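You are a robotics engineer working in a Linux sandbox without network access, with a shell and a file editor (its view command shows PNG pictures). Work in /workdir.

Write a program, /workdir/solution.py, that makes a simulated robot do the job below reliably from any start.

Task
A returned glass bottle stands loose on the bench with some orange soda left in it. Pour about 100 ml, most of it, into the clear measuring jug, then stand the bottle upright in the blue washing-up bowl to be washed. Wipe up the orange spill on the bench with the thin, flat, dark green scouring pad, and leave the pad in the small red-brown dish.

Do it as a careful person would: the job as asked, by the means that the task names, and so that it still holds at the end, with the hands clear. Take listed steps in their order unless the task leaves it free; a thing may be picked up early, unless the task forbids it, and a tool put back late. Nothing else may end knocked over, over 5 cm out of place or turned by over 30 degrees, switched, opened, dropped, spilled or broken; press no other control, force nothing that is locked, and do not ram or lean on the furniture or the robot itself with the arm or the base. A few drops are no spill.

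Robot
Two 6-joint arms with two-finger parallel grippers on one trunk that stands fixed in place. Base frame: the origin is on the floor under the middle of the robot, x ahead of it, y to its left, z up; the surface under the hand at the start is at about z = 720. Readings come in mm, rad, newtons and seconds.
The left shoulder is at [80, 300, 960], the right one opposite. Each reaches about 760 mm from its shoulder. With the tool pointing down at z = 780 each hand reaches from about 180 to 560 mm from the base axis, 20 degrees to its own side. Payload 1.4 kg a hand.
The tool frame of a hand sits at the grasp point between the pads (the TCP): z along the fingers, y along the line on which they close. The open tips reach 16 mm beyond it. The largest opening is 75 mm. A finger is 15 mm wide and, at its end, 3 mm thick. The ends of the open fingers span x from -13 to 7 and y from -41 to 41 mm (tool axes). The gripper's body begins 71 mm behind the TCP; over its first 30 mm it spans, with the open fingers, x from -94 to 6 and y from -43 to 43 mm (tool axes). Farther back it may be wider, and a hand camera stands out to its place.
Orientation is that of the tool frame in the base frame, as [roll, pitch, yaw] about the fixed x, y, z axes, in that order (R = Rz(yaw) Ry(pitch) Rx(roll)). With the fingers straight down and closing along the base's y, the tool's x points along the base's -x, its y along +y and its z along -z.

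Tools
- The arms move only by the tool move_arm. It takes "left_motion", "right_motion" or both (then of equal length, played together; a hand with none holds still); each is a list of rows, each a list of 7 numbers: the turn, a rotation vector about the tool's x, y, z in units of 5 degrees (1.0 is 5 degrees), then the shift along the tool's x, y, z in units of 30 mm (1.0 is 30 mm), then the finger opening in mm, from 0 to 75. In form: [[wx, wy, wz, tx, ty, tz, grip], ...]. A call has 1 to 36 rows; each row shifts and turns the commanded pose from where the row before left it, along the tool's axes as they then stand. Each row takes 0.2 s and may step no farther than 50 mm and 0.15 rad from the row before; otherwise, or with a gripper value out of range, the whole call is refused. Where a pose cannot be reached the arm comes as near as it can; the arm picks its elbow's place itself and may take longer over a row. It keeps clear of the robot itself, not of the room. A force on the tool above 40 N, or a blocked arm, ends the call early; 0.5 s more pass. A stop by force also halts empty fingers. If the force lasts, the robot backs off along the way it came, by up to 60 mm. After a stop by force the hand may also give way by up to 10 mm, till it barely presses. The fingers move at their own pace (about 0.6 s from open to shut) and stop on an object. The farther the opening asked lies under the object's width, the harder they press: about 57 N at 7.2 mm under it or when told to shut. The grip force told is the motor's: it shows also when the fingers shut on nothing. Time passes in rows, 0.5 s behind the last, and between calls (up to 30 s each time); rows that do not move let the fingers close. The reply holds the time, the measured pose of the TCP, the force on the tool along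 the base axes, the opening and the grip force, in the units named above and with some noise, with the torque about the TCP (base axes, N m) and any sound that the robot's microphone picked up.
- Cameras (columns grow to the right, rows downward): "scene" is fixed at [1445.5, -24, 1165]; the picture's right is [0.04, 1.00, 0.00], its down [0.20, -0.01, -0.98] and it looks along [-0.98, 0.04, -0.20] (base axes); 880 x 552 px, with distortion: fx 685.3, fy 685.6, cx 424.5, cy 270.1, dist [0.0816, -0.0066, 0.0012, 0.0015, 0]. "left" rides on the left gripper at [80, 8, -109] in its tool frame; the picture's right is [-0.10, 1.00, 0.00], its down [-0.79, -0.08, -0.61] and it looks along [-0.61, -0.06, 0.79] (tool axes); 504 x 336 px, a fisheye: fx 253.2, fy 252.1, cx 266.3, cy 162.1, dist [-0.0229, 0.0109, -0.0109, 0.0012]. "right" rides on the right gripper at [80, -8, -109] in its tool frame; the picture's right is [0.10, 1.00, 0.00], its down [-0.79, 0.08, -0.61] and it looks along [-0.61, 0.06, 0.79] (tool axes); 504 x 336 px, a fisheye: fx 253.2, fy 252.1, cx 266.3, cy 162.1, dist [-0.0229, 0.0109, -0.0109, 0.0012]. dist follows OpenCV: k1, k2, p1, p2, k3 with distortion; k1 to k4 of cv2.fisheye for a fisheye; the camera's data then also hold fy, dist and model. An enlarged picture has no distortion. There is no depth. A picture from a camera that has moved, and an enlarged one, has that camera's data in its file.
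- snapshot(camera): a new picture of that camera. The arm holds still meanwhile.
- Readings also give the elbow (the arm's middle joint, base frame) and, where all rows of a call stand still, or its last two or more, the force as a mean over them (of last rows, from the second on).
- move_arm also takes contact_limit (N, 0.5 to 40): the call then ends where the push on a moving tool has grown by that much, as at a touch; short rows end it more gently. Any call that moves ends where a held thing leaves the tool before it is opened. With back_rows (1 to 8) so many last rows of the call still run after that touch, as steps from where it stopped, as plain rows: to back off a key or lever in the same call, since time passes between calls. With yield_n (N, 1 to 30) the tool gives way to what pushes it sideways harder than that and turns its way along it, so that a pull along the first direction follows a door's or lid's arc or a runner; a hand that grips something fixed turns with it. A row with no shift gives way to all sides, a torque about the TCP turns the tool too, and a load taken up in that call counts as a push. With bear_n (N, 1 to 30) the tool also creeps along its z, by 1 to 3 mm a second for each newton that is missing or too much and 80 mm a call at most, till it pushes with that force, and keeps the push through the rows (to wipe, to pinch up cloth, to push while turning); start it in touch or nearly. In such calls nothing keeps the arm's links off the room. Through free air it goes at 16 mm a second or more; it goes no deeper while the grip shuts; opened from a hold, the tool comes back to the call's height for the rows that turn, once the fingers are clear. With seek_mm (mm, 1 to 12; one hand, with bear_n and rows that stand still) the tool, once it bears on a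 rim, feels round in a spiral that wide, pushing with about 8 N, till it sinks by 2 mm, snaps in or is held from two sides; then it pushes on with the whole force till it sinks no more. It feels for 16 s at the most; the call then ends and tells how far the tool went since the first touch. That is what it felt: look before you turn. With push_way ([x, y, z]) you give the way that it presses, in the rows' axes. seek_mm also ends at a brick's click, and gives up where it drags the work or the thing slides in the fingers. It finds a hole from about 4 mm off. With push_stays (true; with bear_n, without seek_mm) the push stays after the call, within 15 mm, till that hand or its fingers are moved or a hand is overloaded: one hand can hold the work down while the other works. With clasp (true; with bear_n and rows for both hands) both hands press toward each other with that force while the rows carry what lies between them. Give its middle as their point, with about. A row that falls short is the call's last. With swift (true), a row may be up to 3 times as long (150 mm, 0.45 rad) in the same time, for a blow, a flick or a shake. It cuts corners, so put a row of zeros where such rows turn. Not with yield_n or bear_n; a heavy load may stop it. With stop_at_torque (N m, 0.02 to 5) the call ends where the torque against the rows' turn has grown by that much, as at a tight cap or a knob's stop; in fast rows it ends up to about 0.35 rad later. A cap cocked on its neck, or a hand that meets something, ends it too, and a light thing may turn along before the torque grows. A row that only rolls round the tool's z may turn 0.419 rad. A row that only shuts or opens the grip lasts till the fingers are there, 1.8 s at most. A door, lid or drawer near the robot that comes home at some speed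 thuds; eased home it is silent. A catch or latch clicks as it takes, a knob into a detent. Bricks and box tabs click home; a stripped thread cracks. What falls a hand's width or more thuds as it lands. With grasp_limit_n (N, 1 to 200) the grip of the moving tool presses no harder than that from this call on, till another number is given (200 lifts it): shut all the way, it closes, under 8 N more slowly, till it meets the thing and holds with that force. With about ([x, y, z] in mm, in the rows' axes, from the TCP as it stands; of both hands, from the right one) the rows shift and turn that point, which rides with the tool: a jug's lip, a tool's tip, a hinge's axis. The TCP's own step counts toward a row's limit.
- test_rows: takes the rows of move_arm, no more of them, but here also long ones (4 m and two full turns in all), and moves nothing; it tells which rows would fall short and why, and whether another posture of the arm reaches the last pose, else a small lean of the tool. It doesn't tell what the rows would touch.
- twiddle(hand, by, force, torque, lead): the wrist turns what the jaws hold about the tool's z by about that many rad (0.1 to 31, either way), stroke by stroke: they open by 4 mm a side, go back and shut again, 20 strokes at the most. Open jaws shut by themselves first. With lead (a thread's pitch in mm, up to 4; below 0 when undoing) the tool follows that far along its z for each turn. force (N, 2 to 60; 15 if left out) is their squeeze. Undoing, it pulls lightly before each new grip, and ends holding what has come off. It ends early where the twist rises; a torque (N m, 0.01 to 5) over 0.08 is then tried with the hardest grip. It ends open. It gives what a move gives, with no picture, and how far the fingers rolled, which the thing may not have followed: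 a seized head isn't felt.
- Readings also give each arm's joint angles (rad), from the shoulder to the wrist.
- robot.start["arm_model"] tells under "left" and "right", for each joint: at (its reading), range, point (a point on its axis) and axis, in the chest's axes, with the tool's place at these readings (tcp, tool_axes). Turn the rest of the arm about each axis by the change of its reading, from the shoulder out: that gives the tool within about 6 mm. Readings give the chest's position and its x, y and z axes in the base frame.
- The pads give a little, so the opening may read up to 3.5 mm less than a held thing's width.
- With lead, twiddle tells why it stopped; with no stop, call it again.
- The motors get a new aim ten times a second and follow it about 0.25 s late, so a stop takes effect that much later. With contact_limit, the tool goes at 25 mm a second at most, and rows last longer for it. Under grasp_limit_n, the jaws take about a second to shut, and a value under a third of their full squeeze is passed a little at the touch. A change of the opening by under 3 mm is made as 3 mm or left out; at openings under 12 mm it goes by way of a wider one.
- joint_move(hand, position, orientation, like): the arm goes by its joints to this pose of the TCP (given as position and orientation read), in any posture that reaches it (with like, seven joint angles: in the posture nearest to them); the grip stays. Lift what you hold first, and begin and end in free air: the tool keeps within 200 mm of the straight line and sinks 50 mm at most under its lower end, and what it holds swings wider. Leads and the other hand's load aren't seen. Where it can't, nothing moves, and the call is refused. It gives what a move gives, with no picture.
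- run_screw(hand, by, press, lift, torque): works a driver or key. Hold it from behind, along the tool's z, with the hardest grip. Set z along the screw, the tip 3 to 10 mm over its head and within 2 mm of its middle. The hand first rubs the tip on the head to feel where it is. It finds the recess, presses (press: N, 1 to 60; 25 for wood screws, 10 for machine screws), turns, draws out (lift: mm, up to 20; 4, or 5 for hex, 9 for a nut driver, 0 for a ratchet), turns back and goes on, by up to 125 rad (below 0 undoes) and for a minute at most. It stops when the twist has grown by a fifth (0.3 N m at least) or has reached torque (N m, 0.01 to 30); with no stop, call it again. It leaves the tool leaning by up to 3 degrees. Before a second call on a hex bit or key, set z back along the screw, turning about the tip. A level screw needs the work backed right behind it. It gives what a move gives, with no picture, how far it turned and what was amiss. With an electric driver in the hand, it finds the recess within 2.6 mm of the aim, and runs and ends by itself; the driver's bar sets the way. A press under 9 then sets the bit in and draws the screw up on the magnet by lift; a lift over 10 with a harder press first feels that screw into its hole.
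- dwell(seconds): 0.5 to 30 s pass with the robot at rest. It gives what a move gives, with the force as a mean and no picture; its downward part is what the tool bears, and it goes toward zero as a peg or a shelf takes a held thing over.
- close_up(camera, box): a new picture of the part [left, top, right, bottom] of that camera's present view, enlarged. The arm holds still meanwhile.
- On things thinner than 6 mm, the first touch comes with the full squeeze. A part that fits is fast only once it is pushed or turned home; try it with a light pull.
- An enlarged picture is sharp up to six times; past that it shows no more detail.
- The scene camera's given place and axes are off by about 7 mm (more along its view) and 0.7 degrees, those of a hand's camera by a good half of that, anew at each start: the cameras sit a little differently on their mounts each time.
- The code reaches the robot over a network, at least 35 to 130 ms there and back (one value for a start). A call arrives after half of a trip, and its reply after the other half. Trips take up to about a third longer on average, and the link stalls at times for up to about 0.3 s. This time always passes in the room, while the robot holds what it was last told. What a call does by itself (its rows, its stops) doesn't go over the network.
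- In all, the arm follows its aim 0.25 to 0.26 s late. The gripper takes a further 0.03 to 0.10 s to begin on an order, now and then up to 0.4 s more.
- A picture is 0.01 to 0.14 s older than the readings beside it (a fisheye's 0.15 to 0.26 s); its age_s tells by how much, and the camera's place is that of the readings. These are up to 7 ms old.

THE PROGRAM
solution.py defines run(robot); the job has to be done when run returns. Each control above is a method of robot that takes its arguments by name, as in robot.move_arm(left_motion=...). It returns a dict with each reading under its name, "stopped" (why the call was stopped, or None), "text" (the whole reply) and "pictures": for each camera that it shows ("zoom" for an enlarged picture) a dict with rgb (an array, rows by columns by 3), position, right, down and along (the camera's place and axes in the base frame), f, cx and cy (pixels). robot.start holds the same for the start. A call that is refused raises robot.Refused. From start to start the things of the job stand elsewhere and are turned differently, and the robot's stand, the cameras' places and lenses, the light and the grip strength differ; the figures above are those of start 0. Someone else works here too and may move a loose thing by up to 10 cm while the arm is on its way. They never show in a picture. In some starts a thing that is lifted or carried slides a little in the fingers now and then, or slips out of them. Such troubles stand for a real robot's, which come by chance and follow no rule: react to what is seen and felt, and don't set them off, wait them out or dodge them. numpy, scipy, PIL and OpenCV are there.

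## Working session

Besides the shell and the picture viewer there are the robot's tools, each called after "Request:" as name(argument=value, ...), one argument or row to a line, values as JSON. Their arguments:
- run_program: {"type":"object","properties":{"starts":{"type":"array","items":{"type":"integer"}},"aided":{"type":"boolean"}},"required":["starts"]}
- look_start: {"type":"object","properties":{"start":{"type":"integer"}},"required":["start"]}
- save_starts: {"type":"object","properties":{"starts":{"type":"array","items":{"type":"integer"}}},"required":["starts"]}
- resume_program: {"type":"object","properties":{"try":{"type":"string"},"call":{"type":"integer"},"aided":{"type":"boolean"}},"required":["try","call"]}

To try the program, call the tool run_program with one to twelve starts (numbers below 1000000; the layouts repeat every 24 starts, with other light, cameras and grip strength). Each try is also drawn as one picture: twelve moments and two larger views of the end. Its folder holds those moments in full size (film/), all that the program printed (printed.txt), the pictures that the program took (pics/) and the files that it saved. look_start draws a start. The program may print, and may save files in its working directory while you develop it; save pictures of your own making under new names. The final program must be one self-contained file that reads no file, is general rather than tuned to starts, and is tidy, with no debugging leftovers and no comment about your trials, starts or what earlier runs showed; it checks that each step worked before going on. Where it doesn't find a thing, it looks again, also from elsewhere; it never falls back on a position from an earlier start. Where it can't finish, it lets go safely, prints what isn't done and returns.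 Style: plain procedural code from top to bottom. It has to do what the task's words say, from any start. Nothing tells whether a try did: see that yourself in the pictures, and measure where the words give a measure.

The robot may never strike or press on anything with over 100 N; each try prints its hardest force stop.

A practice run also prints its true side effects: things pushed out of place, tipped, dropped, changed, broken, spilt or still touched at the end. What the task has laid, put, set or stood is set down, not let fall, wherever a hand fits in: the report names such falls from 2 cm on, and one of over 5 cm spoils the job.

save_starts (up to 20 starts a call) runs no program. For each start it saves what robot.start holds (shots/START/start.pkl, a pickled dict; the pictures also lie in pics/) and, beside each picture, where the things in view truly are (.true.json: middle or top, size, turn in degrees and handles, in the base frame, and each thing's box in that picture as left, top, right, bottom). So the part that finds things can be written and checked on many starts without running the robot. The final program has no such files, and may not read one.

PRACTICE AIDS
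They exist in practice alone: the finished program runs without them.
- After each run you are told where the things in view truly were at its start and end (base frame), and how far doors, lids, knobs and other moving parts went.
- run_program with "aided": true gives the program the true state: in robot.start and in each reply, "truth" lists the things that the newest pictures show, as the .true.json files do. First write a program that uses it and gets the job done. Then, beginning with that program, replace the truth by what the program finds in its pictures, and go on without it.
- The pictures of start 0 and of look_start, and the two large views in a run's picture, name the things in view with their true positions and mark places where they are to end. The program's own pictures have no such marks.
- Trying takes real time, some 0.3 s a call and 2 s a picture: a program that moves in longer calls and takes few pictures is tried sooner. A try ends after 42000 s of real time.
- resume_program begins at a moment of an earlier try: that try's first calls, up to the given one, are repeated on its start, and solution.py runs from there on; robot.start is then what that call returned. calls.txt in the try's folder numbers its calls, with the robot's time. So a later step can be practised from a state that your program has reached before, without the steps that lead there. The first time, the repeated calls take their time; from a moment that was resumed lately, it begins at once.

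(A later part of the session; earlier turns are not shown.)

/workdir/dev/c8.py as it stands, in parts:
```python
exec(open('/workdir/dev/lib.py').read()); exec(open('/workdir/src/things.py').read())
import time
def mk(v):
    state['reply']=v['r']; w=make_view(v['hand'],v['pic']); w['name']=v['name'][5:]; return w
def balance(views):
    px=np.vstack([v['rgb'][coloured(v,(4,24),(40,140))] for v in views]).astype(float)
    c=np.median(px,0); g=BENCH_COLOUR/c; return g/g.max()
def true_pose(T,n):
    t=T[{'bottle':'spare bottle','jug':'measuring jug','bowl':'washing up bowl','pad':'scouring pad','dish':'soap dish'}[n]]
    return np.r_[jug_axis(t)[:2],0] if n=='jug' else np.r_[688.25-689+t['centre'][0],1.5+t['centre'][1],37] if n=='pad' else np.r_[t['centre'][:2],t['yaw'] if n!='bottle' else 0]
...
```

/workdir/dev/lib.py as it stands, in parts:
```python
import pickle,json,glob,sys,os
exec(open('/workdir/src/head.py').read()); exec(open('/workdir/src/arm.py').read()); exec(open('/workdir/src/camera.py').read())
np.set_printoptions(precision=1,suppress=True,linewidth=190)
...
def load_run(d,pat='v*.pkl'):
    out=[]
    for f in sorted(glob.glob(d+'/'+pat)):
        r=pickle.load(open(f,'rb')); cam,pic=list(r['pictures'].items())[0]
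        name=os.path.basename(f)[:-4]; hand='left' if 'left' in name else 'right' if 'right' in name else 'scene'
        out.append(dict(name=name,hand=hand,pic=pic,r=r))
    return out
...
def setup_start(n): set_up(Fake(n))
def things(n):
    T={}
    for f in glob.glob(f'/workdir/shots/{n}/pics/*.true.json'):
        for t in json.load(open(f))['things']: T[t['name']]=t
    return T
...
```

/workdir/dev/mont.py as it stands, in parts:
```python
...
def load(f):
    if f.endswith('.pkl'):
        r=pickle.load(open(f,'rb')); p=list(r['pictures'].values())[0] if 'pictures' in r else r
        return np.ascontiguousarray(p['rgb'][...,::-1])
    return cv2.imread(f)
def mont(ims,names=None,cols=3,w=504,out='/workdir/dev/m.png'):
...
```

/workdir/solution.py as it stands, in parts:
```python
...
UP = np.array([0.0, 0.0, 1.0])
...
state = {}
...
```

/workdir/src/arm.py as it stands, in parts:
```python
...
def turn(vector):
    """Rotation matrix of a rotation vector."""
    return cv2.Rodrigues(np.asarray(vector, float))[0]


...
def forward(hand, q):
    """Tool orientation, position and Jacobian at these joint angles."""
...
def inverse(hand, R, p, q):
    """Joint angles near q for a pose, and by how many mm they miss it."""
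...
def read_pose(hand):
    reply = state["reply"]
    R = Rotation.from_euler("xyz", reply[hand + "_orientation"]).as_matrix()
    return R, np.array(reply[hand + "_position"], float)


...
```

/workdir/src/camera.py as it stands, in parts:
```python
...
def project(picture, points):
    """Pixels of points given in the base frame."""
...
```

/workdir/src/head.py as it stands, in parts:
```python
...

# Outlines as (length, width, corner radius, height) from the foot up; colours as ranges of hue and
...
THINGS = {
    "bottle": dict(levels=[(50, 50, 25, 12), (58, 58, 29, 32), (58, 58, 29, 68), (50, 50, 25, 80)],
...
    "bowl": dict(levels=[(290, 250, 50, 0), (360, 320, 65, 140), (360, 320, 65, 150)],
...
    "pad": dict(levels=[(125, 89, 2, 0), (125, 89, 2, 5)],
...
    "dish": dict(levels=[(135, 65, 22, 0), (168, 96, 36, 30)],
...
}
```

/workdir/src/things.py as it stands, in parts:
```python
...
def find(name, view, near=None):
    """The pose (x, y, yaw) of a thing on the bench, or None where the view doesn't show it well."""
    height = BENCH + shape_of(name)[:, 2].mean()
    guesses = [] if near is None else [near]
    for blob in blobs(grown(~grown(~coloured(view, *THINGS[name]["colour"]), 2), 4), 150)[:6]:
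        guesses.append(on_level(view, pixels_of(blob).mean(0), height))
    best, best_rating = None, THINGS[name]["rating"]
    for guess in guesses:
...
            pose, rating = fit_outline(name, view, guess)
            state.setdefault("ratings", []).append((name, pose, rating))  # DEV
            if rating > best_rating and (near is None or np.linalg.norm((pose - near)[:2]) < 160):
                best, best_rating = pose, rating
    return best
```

```bash
cd /workdir
sed -i 's|c=np.median(px/px.sum(1,keepdims=True),0); g=BENCH_COLOUR/BENCH_COLOUR.sum()/c|c=np.median(px,0); g=BENCH_COLOUR/c|' dev/c8.py; sed -i 's/26.5\*/18.5*/' dev/lib.py src/devtools.py
python3 - <<'E'
s=open('/workdir/src/things.py').read()
s=s.replace('''        if 150 < guess[0] < 1000 and abs(guess[1]) < 550:''','''        if np.linalg.norm(guess[:2] - THINGS[name]["reach"][:2]) < THINGS[name]["reach"][2]:''')
open('/workdir/src/things.py','w').write(s)
s=open('/workdir/src/head.py').read()
s=s[:s.index('# Outlines')]+'''# Outlines as (length, width, corner radius, height) from the foot up; colours as ranges of hue and
# saturation; reach as the circle (x, y, radius) in which the arms can work with the thing.
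THINGS = {
    "bottle": dict(levels=[(50, 50, 25, 12), (58, 58, 29, 32), (58, 58, 29, 68), (50, 50, 25, 80)],
                   colour=((5, 32), (150, 255)), reach=(450, 100, 330), shown=0.7, rating=0.3),
    "jug": dict(levels=[(98, 98, 49, 0), (118, 118, 59, 145)], colour=((-30, 150), (0, 50)),
                reach=(650, 0, 230), shown=0.3, rating=0.6, **{"not": ((4, 24), (51, 130))}),
    "bowl": dict(levels=[(290, 250, 50, 0), (360, 320, 65, 140), (360, 320, 65, 150)],
                 colour=((103, 125), (70, 255)), reach=(700, 250, 300), shown=0.5, rating=0.5),
    "pad": dict(levels=[(125, 89, 2, 0), (125, 89, 2, 5)],
                colour=((45, 84), (40, 170)), reach=(500, -150, 380), shown=0.7, rating=0.6),
    "dish": dict(levels=[(135, 65, 22, 0), (168, 96, 36, 30)],
                 colour=((-12, 7), (90, 215)), reach=(420, -250, 280), shown=0.6, rating=0.5),
}
'''
open('/workdir/src/head.py','w').write(s)
E
time python3 dev/c8.py 0 1 3 8 23
```

```text
start 0 pairs 28 t 2.7 [ -0.5   0.8   5.   -4.   -1.5  -1.2  -0.   -0.6  -0.1  -4.8  14.2 -12.8] [ 0.7 -0.3  2.5  0.4  3.   0.5 -0.2  1.9  1.5 -1.   4.4 -9. ]
  left_start  8 pad -11,-13,-5d r0.77
  right_start 8 bottle -15,-12 r0.45 | dish -16,-8,-4d r0.87
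  left_a      8 pad -15,-14,-1d r0.74 | dish -18,-15,6d r0.65
  left_b      8 bottle -12,-12 r0.82
  left_c      8 bottle -11,-10 r0.73 | jug -4,-20 r0.63 | bowl 20,-28,6d r0.75 | dish -17,-14,-13d r0.53
  left_d      8 bowl 15,-28,1d r0.85 | pad -13,-15,-1d r0.78
  left_e      8 bowl 3,-16,3d r0.77 | pad -14,-13,-1d r0.81 | dish -18,-6,-0d r0.66
  left_f      8 bottle -11,-11 r0.68 | jug -1,-20 r0.70 | bowl 18,-27,3d r0.70 | pad -14,-12,-2d r0.77 | dish -11,-16,-2d r0.61
  left_g      8 jug -4,-19 r0.86 | bowl 42,-14,10d r0.62 | pad -15,-12,-1d r0.72
  left_h      7 bottle -8,-12 r0.53 | jug 0,-23 r0.91 | bowl 59,6,-11d r0.66 | pad -7,-22,-3d r0.68
  left_i      6 bottle -5,-14 r0.49
  right_a     8 bottle -13,-11 r0.54 | pad -15,-10,1d r0.88 | dish -15,-7,-1d r0.85
  right_b     8 jug -8,-11 r0.80 | dish -15,-7,-1d r0.84
  right_c     8 bottle -13,-11 r0.51 | jug -9,-9 r0.89 | pad -16,-11,1d r0.89
  right_d     8 bottle -14,-11 r0.38 | jug -9,-10 r0.88 | pad -15,-11,0d r0.90
  right_e     8 bottle -19,-13 r0.44 | jug -10,-7 r0.94 | pad -24,-17,1d r0.92
  right_f     8 bottle -13,-12 r0.43 | jug -9,-9 r0.94
  right_g     8 jug -4,-4 r0.97 | pad -13,-11,-0d r0.90
  right_h     8 jug -8,-11 r0.82
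  right_i     8 pad -14,-10,-2d r0.80 | dish -15,-7,0d r0.84
start 1 pairs 26 t 1.9 [ 0.2  1.3 -0.2 -1.8 -5.  -1.9 -0.1  0.1  0.2 -2.9 -0.7 -6.1] [ -1.5   0.3   1.7   1.    2.1   4.1   0.1   0.5   0.4  -0.5  -0.1 -10. ]
  left_start  6 bottle 7,-17 r0.60
  right_start 8 jug 0,-23 r0.92
  left_a      8 bottle 6,-16 r0.65 | dish -7,-18,2d r0.64
  left_b      8 bottle 4,-17 r0.72 | jug 4,-26 r0.65 | bowl 22,-18,82d r0.70 | pad -8,-26,-2d r0.74
  left_c      8 jug 4,-26 r0.83 | bowl 29,-39,2d r0.78 | pad -8,-26,-2d r0.78
  left_d      7 jug 3,-27 r0.79 | bowl 27,-41,5d r0.80 | pad -8,-27,-2d r0.80
  left_e      6 jug 0,-25 r0.71 | bowl -5,-26,13d r0.87 | pad -9,-25,-2d r0.83
  left_f      8 jug 5,-27 r0.82 | bowl 42,-43,8d r0.74 | pad -7,-27,-1d r0.76 | dish 39,-343,55d r0.65
  left_g      8 jug 5,-24 r0.81 | bowl 50,-6,74d r0.72 | pad -7,-26,-4d r0.73
  left_h      6 bottle 12,-19 r0.54 | jug -1,-21 r0.73 | bowl 84,-17,-15d r0.78 | pad -0,-34,-1d r0.61
  left_i      4 bottle 6,-17 r0.45
  right_a     8 jug 0,-25 r0.95 | dish -8,-14,0d r0.59
  right_b     8 pad -7,-23,-1d r0.88 | dish -8,-13,-1d r0.62
  right_c     8 bottle 1,-13 r0.37 | pad -8,-24,-1d r0.90
  right_d     7 pad -9,-24,-2d r0.93
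  right_e     7 jug 1,-21 r0.97 | pad -8,-24,-3d r0.94
  right_f     7 bottle 1,-13 r0.38 | jug 2,-24 r0.89 | pad -9,-24,-0d r0.94
  right_g     6 jug 7,-23 r0.93 | pad -9,-24,-2d r0.90
  right_h     8 bottle 0,-15 r0.41 | pad -9,-26,0d r0.90 | dish -12,-15,-4d r0.86
  right_i     8 dish -10,-15,-1d r0.82
start 3 pairs 27 t 2.4 [  0.1   0.    2.2  -0.9   1.1  -0.1  -0.   -0.2  -0.   -4.3   3.8 -14.9] [ 1.3 -0.   1.1  0.1  2.1 -1.2  0.1  1.   0.7 -2.9  6.   8.3]
  left_start  7 bottle -9,-2 r0.67 | jug -13,2 r0.93
  right_start 8 dish -111,-185,25d r0.83
  left_a      8 bottle -8,-2 r0.78 | jug -11,-0 r0.78 | dish -12,-13,-10d r0.75
  left_b      8 bottle -9,-2 r0.81 | jug -14,-2 r0.93
  left_c      8 bottle -8,-2 r0.72 | jug -11,-2 r0.90 | bowl 10,-9,2d r0.80 | dish -11,-7,-7d r0.62
  left_d      6 jug -11,-2 r0.83 | bowl 12,-13,1d r0.86
  left_e      7 jug -12,-1 r0.74 | bowl 5,-10,5d r0.84 | dish -8,-9,-2d r0.72
  left_f      8 bottle -6,-0 r0.72 | jug -8,1 r0.70 | bowl 11,-11,3d r0.82 | dish -7,-6,3d r0.54
  left_g      7 jug -12,4 r0.71 | bowl 23,-17,12d r0.82
  left_h      6 bottle -3,-4 r0.56 | bowl -91,106,-1d r0.58
  left_i      6 bottle -6,-2 r0.53
  right_a     8 bottle -10,2 r0.57 | pad -8,-0,1d r0.91 | dish -7,1,4d r0.82
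  right_b     8 jug -9,8 r0.91 | dish -10,1,0d r0.78
  right_c     8 bottle -11,2 r0.58 | jug -9,8 r0.90 | pad -9,0,1d r0.92
  right_d     8 jug -12,9 r0.87 | pad -9,0,1d r0.92
  right_e     4 jug -12,10 r0.94 | pad -11,-2,1d r0.97
  right_f     8 bottle -11,3 r0.52 | jug -10,8 r0.96 | pad -8,0,2d r0.95
  right_g     7 bottle -12,23 r0.44 | jug -7,10 r0.94 | pad -7,0,1d r0.89
  right_h     8 bottle -11,2 r0.57 | jug -9,6 r0.93
  right_i     8 jug -10,8 r0.94 | dish -8,0,3d r0.82
start 8 pairs 26 t 2.3 [-0.7  0.3  0.9 -0.8 -1.1 -0.3 -0.  -0.4 -0.1 -3.   9.6 -6.1] [ 0.4  3.9 -4.4  4.5  2.5 -0.8  0.5  2.3  1.3 -3.2 -0.7 -3.3]
  left_start  8 bottle -1,-4 r0.76
  right_start 8 dish -3,-5,-0d r0.87
  left_a      8 bottle 0,-4 r0.69 | pad 4,-11,1d r0.79 | dish -3,-20,-6d r0.69
  left_b      7 bottle -1,-5 r0.76 | jug 7,-11 r0.79 | dish 3,-24,6d r0.81
  left_c      8 bottle 1,-4 r0.68 | bowl 28,-19,8d r0.79 | pad 2,-11,-1d r0.75 | dish -1,-18,-5d r0.66
  left_d      7 jug 9,-11 r0.66 | bowl 23,-16,4d r0.83 | pad 2,-10,-1d r0.80
  left_e      7 jug 7,-8 r0.60 | bowl 13,-13,11d r0.84 | pad 1,-8,0d r0.87 | dish 0,-12,-1d r0.75
  left_f      8 bottle 1,-3 r0.73 | jug 14,-12 r0.71 | bowl 29,-17,4d r0.81 | pad 2,-10,-2d r0.81 | dish 1,-21,-2d r0.63
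  left_g      8 jug 9,-8 r0.84 | bowl 30,-13,8d r0.79 | pad 4,-12,-1d r0.78 | dish 1,-21,-3d r0.53
  left_h      7 bottle 6,-7 r0.57 | bowl 70,-4,0d r0.85 | pad 8,-19,-2d r0.64
  left_i      6 bottle -2,-4 r0.49
  right_a     8 bottle -3,-1 r0.49 | pad 3,-7,-1d r0.96 | dish -4,-6,-0d r0.85
  right_b     8 dish -2,-6,1d r0.83
  right_c     8 bottle -4,-1 r0.48 | jug 4,-7 r0.92 | pad 1,-7,0d r0.95
  right_d     8 pad -0,-6,1d r0.96
  right_e     6 jug 4,-3 r0.97 | pad 0,-7,-1d r0.96
  right_f     8 bottle -4,-1 r0.48 | jug 5,-5 r0.96
  right_g     7 bottle -5,32 r0.35 | jug 6,-10 r0.96 | pad -0,-5,0d r0.92
  right_h     8 bottle -3,-1 r0.54 | dish -6,-6,-6d r0.84
  right_i     8 dish -3,-5,3d r0.80
start 23 pairs 28 t 2.3 [-0.1  1.   2.9 -1.9 -1.   0.2  0.3 -1.2 -0.2 -3.8 13.8 -8.2] [ -0.8  -0.5   2.8   1.    0.9  -1.4  -0.7   2.    1.2  -5.   -0.1 -10.2]
  left_start  8 bottle -13,-14 r0.66
  right_start 8 bottle -14,-13 r0.63 | dish -20,-8,4d r0.76
  left_a      8 bottle -11,-13 r0.82
  left_b      8 jug -9,-23 r0.85 | dish -12,-17,-5d r0.54
  left_c      8 bottle -12,-14 r0.79 | jug -6,-20 r0.81 | bowl 19,-34,4d r0.83 | dish -14,-12,-5d r0.58
  left_d      7 bottle -14,-14 r0.75 | jug -7,-22 r0.80 | bowl 7,-25,-3d r0.84
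  left_e      8 bottle -13,-13 r0.76 | bowl 10,-27,3d r0.80
  left_f      8 bottle -13,-11 r0.70 | bowl -2,-10,6d r0.89 | pad -17,-15,-2d r0.82
  left_g      8 bottle -14,-12 r0.70 | jug -4,-17 r0.79 | pad -15,-17,-2d r0.69 | dish 43,-286,-18d r0.60
  left_h      7 bottle -11,-15 r0.66 | jug 20,-27 r0.62
  left_i      7 bottle -6,-18 r0.50
  right_a     8 pad -16,-13,0d r0.90 | dish -19,-8,4d r0.83
  right_b     8 jug -8,-11 r0.73 | dish -18,-8,5d r0.81
  right_c     8 bottle -14,-11 r0.45 | jug -8,-11 r0.83 | pad -17,-13,0d r0.90
  right_d     8 bottle -15,-11 r0.54 | pad -17,-13,-0d r0.91
  right_e     6 bottle -15,-5 r0.47 | jug -8,-6 r0.94 | pad -18,-14,-1d r0.90
  right_f     8 bottle -15,-11 r0.55 | jug -9,-9 r0.92
  right_g     7 jug -3,-8 r0.96 | pad -16,-14,-1d r0.91
  right_h     8 bottle -14,-8 r0.62
  right_i     8 dish -18,-5,-2d r0.75
real	0m51.815s
user	1m9.225s
sys	0m2.498s
```

```bash
cd /workdir; cat > dev/c9.py <<'E'
exec(open('/workdir/dev/c8.py').read().split("if __name__")[0])
for s in (0,1,3,8,14,23):
    setup_start(s); V=load_run(f'runs/015_start{s}'); T=things(s); P=pickle.load(open(f'dev/free{s}.pkl','rb'))
    for h in('left','right'): state[h]['balance']=balance([mk(v) for v in V if v['hand']==h][:4])
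    got={n:[] for n in('bottle','pad','dish')}
    for v,(A,c) in zip(V,P):
        w=mk(v); w.update(position=c,right=A[:,0],down=A[:,1],along=A[:,2])
        for n in got:
            if w['name'] in {'bottle':'left_a left_b left_c left_f right_a right_c right_f','pad':'right_a right_c right_d right_g','dish':'right_a right_b right_i right_start'}[n].split():
                p=find(n,w)
                if p is not None: got[n].append(p[:2])
    a=np.array([np.median(got[n],0) for n in got])@[1,1j]; b=np.array([true_pose(T,n)[:2] for n in got])@[1,1j]
    k=np.linalg.lstsq(np.c_[a,np.ones(3)],b,rcond=None)[0]
    print(s,'scale',round(abs(k[0]),4),'rot',round(np.degrees(np.angle(k[0])),2),'res',np.round(abs(k[0]*a+k[1]-b),1))
    Q=[]
    for A,c in P:
        z=k[0]*(c[0]+1j*c[1])+k[1]; Q.append((turn(UP*np.angle(k[0]))@A,np.array([z.real,z.imag,720+(c[2]-720)*abs(k[0])])))
    pickle.dump(Q,open(f'dev/true{s}.pkl','wb'))
    if s in(0,8,1):
      for v,(A,c) in zip(V,Q):
        w=mk(v); h=w['hand']; A0,c0=w['read']; Tt=A@A0.T; R,p=read_pose(h); R0,p0,_=forward(h,w['q'])
        pt=c+Tt@(p-c0); q,_=inverse(h,Tt@R0,p0+pt-p,w['q'])
        print(f"  {w['name']:12s} tcp",pt-p,'dq',np.degrees(q-w['q']),'q',np.round(w['q'],1))
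E
time python3 dev/c9.py
```

```text
0 scale 1.006 rot -0.45 res [0.4 0.9 0.8]
  left_start   tcp [-0.3  4.8 -0.2] dq [-1.4  1.5 -1.9  2.  -1.7 -1.9] q [-0.   0.5  1.6  1.   1.6 -0. ]
  right_start  tcp [-1.3  5.7  2.7] dq [ 1.   2.1 -3.2  3.8  0.2  0.3] q [-0.   0.5  1.6  1.   1.6 -0. ]
  left_a       tcp [-0.2  4.7 -2.6] dq [-1.5  1.6 -1.3  1.4 -1.8 -2. ] q [-0.   0.4  1.4  1.4  1.6 -0. ]
  left_b       tcp [ 1.1  4.3 -2.9] dq [-1.5  1.8 -1.5  1.6 -1.7 -1.9] q [ 0.1  0.2  1.5  1.3  1.5 -0.5]
  left_c       tcp [-0.3  6.3 -4.9] dq [-1.7  1.2 -0.6  1.4 -2.1 -2.3] q [ 0.3  0.   1.6  1.   1.5 -0.2]
  left_d       tcp [-2.   3.5 -6.9] dq [-1.2  1.  -0.4  1.3 -2.6 -2.5] q [0.1 0.1 1.6 0.7 1.6 0. ]
  left_e       tcp [ 0.4  8.9 -6.4] dq [-1.5  1.3 -1.2  2.  -2.  -2.1] q [ 0.3  0.5  1.2  0.9  1.5 -0.1]
  left_f       tcp [-1.1  5.  -6.8] dq [-1.4  1.1 -0.3  1.1 -2.3 -2.3] q [ 0.3  0.1  1.7  0.8  1.6 -0. ]
  left_g       tcp [ 0.2  5.4 -8.7] dq [-1.5  1.4 -0.6  1.1 -2.6 -2.3] q [ 0.3  0.   2.2  0.   1.6 -0. ]
  left_h       tcp [ 1.9  5.8 -9.4] dq [-1.7  1.5 -1.1  1.5 -2.8 -2.1] q [ 0.3  0.3  2.5 -0.8  1.6 -0. ]
  left_i       tcp [  4.3   5.9 -10.4] dq [-2.2  1.6 -1.9  2.5 -3.8 -2.3] q [ 0.3  0.5  2.6 -1.1  1.6 -0. ]
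  right_a      tcp [-0.6  4.1  2.6] dq [ 0.8  2.6 -3.9  3.8  0.2  0.1] q [0.  0.4 1.3 1.4 1.6 0. ]
  right_b      tcp [-4.4  0.3  2.6] dq [ 0.5  1.8 -2.5  3.6  0.5 -0.1] q [ 0.2  0.3  1.5  1.3  1.5 -0.4]
  right_c      tcp [-7.   2.8 -2.6] dq [ 0.8  1.4 -2.   3.6  0.6 -0.1] q [ 0.2  0.4  1.5  0.9  1.4 -0.3]
  right_d      tcp [-7.1  5.8 -4.2] dq [ 0.9  1.7 -2.8  4.4  0.6  0.1] q [ 0.1  0.7  1.3  0.6  1.3 -0.4]
  right_e      tcp [-7.5  1.8 -8. ] dq [ 0.4  1.6 -2.9  5.1  0.7 -0. ] q [ 0.1  0.9  1.3  0.3  1.2 -0.4]
  right_f      tcp [-6.9 -1.4 -6.7] dq [ 0.2  1.2 -1.7  3.8  0.6 -0.2] q [ 0.2  0.5  1.6  0.4  1.2 -0.4]
  right_g      tcp [-7.   1.2 -7.8] dq [ 0.5  0.9 -1.7  4.4  0.4 -0.3] q [ 0.2  0.7  1.9 -0.2  1.2 -0.4]
  right_h      tcp [-3.7 -1.8  2.4] dq [ 0.3  2.  -3.7  4.5  0.6 -0.4] q [ 0.4  0.7  1.2  1.1  1.6 -0. ]
  right_i      tcp [-2.8  7.3  1.9] dq [ 1.2  2.1 -3.5  4.3  0.3  0.4] q [ 0.   0.6  1.5  1.   1.6 -0. ]
1 scale 0.9944 rot -0.92 res [0.7 0.9 0.9]
  left_start   tcp [-3.1 -6.4 -2.9] dq [-1.4 -1.8  2.7 -2.4 -4.7 -1.8] q [ 0.   0.1  2.1  0.9  1.6 -0. ]
  right_start  tcp [-4.5  4.5  1.4] dq [ 0.8  2.8 -5.   5.1  1.8  4.7] q [ 0.   0.9  0.9  1.3  1.6 -0. ]
  left_a       tcp [-5.2 -4.8 -2.9] dq [-1.4 -2.9  4.4 -3.1 -4.8 -1.8] q [ 0.   0.3  1.4  1.4  1.6 -0. ]
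  left_b       tcp [-5.4 -3.3 -2.9] dq [-1.5 -2.9  4.1 -2.8 -4.5 -1.6] q [ 0.1  0.2  1.5  1.3  1.5 -0.5]
  left_c       tcp [-6.7 -3.  -1.5] dq [-1.1 -2.6  3.6 -2.5 -4.3 -1.5] q [ 0.3  0.   1.7  1.   1.5 -0.2]
  left_d       tcp [-5.2 -2.8  1.6] dq [-1.2 -2.   2.3 -1.5 -4.6 -2.1] q [0.1 0.1 1.6 0.7 1.6 0. ]
  left_e       tcp [-5.7  0.4 -1.3] dq [-1.1 -2.7  4.8 -3.2 -4.  -1.7] q [ 0.3  0.5  1.2  0.9  1.5 -0.1]
  left_f       tcp [-6.  -5.4 -0.7] dq [-0.8 -2.3  2.7 -1.8 -4.3 -1.7] q [ 0.2 -0.2  1.9  0.8  1.6  0. ]
  left_g       tcp [-5.  -3.6  0.2] dq [-1.2 -1.7  2.1 -1.7 -4.5 -2.1] q [ 0.2 -0.2  2.4  0.1  1.6  0. ]
  left_h       tcp [-3.8 -4.3  0.6] dq [-0.9  0.2  1.6 -3.  -4.3 -2.2] q [ 0.2  0.1  2.8 -0.9  1.6  0. ]
  left_i       tcp [-3.  -1.2  1.1] dq [-1.9  0.7  1.1 -2.7 -5.4 -2.6] q [ 0.2  0.4  2.8 -1.2  1.6  0. ]
  right_a      tcp [-3.   4.   0.7] dq [ 0.9  1.9 -2.7  3.3  1.8  4.8] q [0.1 0.5 1.3 1.3 1.6 0. ]
  right_b      tcp [-7.1 -2.5  1.4] dq [ 0.3  1.4 -1.7  3.3  2.   4.5] q [ 0.2  0.3  1.5  1.3  1.5 -0.4]
  right_c      tcp [-8.7 -0.7 -5.1] dq [ 0.5  1.2 -1.2  3.1  2.2  4.2] q [ 0.2  0.4  1.5  0.9  1.4 -0.3]
  right_d      tcp [-8.2 -4.6 -6.9] dq [ 0.1  1.8 -2.9  4.4  2.2  4.1] q [ 0.2  0.9  0.9  0.8  1.4 -0.3]
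  right_e      tcp [ -6.9  -5.1 -10.8] dq [ 0.   2.1 -3.4  4.8  2.3  4.1] q [ 0.2  1.1  0.9  0.4  1.4 -0.2]
  right_f      tcp [ -5.9  -8.4 -12.2] dq [-0.2  1.6 -1.7  3.7  2.2  3.7] q [ 0.4  0.8  1.1  0.5  1.3 -0.3]
  right_g      tcp [ -5.2  -5.7 -12.9] dq [-0.   1.5 -1.9  4.   1.9  3.6] q [ 0.4  0.9  1.5 -0.1  1.3 -0.3]
  right_h      tcp [-5.1 -3.4  0.2] dq [ 0.3  1.9 -2.9  4.1  2.1  4. ] q [ 0.4  0.7  1.2  1.1  1.6 -0. ]
  right_i      tcp [-2.4 -0.5  0.4] dq [ 0.6  2.2 -3.2  4.2  2.2  4.3] q [0.3 0.5 1.6 0.9 1.6 0.3]
3 scale 1.0034 rot 1.82 res [0.3 0.6 0.5]
8 scale 1.0054 rot 0.58 res [0.6 1.1 1.1]
  left_start   tcp [ 3.6 -1.7  4.5] dq [-0.3  0.6 -2.   1.5 -1.2  0. ] q [ 0.   0.5  1.6  1.   1.6 -0. ]
  right_start  tcp [-0.4  2.7 -5.2] dq [ 0.5  4.8 -5.1  5.1 -0.3 -1.2] q [ 0.   0.5  1.6  1.   1.6 -0. ]
  left_a       tcp [ 4.4 -2.2  4.9] dq [-0.2  1.3 -2.9  1.7 -1.1  0. ] q [-0.   0.4  1.4  1.4  1.6 -0. ]
  left_b       tcp [ 0.5 -2.7  4.6] dq [-0.1  0.7 -1.9  1.6 -1.   0.4] q [ 0.1  0.2  1.5  1.3  1.5 -0.5]
  left_c       tcp [-1.2 -1.2  4.4] dq [-0.2  0.3 -1.4  1.5 -0.8  0.1] q [ 0.3  0.1  1.6  1.   1.5 -0.2]
  left_d       tcp [-1.8 -1.5  4.9] dq [-0.2  0.2 -1.6  1.9 -1.3 -0.3] q [0.1 0.1 1.6 0.7 1.6 0. ]
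  left_e       tcp [-1.8  0.7  4. ] dq [-0.2  0.3 -1.6  1.8 -0.7 -0.2] q [ 0.3  0.4  1.2  0.9  1.5 -0.1]
  left_f       tcp [-2.6 -1.6  4.1] dq [ 0.  -0.1 -1.   1.5 -0.8 -0.1] q [ 0.3 -0.1  1.9  0.8  1.6 -0. ]
  left_g       tcp [-2.1 -1.   4.8] dq [-0.1 -0.5 -1.1  2.3 -0.8 -0.4] q [ 0.3 -0.1  2.4  0.1  1.6 -0. ]
  left_h       tcp [-3.  -0.3  2.7] dq [-0.2 -1.6 -0.   2.2 -1.1 -0.6] q [ 0.3  0.1  2.7 -0.8  1.6 -0. ]
  left_i       tcp [-2.6 -1.1  2.4] dq [ 0.1 -1.8  0.1  2.3 -0.7 -0.5] q [ 0.3  0.4  2.8 -1.2  1.6 -0. ]
  right_a      tcp [-0.1  0.3 -5.4] dq [ 0.1  4.9 -5.   4.9 -0.2 -1.4] q [0.1 0.4 1.3 1.4 1.6 0.1]
  right_b      tcp [-1.8 -1.8 -6.9] dq [-0.1  4.3 -3.5  4.3 -0.1 -1.6] q [ 0.2  0.3  1.5  1.3  1.5 -0.4]
  right_c      tcp [ -1.3   0.1 -12.7] dq [ 0.2  4.8 -4.9  5.4 -0.1 -1.7] q [ 0.2  0.4  1.5  0.8  1.4 -0.3]
  right_d      tcp [ -7.3   1.2 -19.8] dq [  0.4   6.9 -10.    9.4   0.5  -1.2] q [ 0.1  0.9  1.   0.8  1.4 -0.4]
  right_e      tcp [  0.   -0.1 -18.1] dq [  0.1   8.1 -14.2  11.9  -0.   -1.6] q [ 0.1  1.1  1.   0.4  1.3 -0.4]
  right_f      tcp [  0.9  -4.  -18.7] dq [-0.3  5.6 -7.7  7.7 -0.1 -1.9] q [ 0.3  0.7  1.3  0.5  1.3 -0.4]
  right_g      tcp [  2.5  -0.4 -18.4] dq [-0.   4.6 -7.3  8.3 -0.1 -1.8] q [ 0.3  0.8  1.7 -0.1  1.2 -0.4]
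  right_h      tcp [ 0.2 -7.9 -6.9] dq [-0.8  5.4 -7.2  6.9 -0.2 -2.4] q [ 0.4  0.7  1.2  1.1  1.6 -0. ]
  right_i      tcp [-1.8  0.2 -7.1] dq [ 0.1  5.3 -6.6  6.4 -0.2 -1.6] q [0.1 0.7 1.4 1.  1.6 0.1]
14 scale 1.0054 rot 1.61 res [0.3 0.4 0.3]
23 scale 1.0052 rot 0.14 res [1.9 1.9 1.5]
real	0m3.581s
user	0m3.561s
sys	0m0.249s
```

```bash
cd /workdir; cat > dev/c10.py <<'E'
exec(open('/workdir/dev/lib.py').read())
ims=[]
for s in range(0,24):
    setup_start(s); st=state['robot'].start
    for h in ('right',):
        pic=st['pictures'][h]; R,p=read_pose(h)
        uv=project(pic,p+np.array([[0,y,16] for y in(-38.5,38.5)])@R.T)
        im=np.ascontiguousarray(pic['rgb'][...,::-1]); t=[]
        for u,v in uv:
            M=np.array([[5,0,75-5*u],[0,5,75-5*v]]); c=cv2.warpAffine(im,M,(150,150),flags=cv2.INTER_CUBIC); c=np.clip(c*1.6,0,255).astype(np.uint8); cv2.drawMarker(c,(75,75),(0,255,255),0,9); t.append(c)
        ims.append(np.hstack(t))
mont(ims,None,6,300)
E
python3 dev/c10.py
```

```text
(no output)
```

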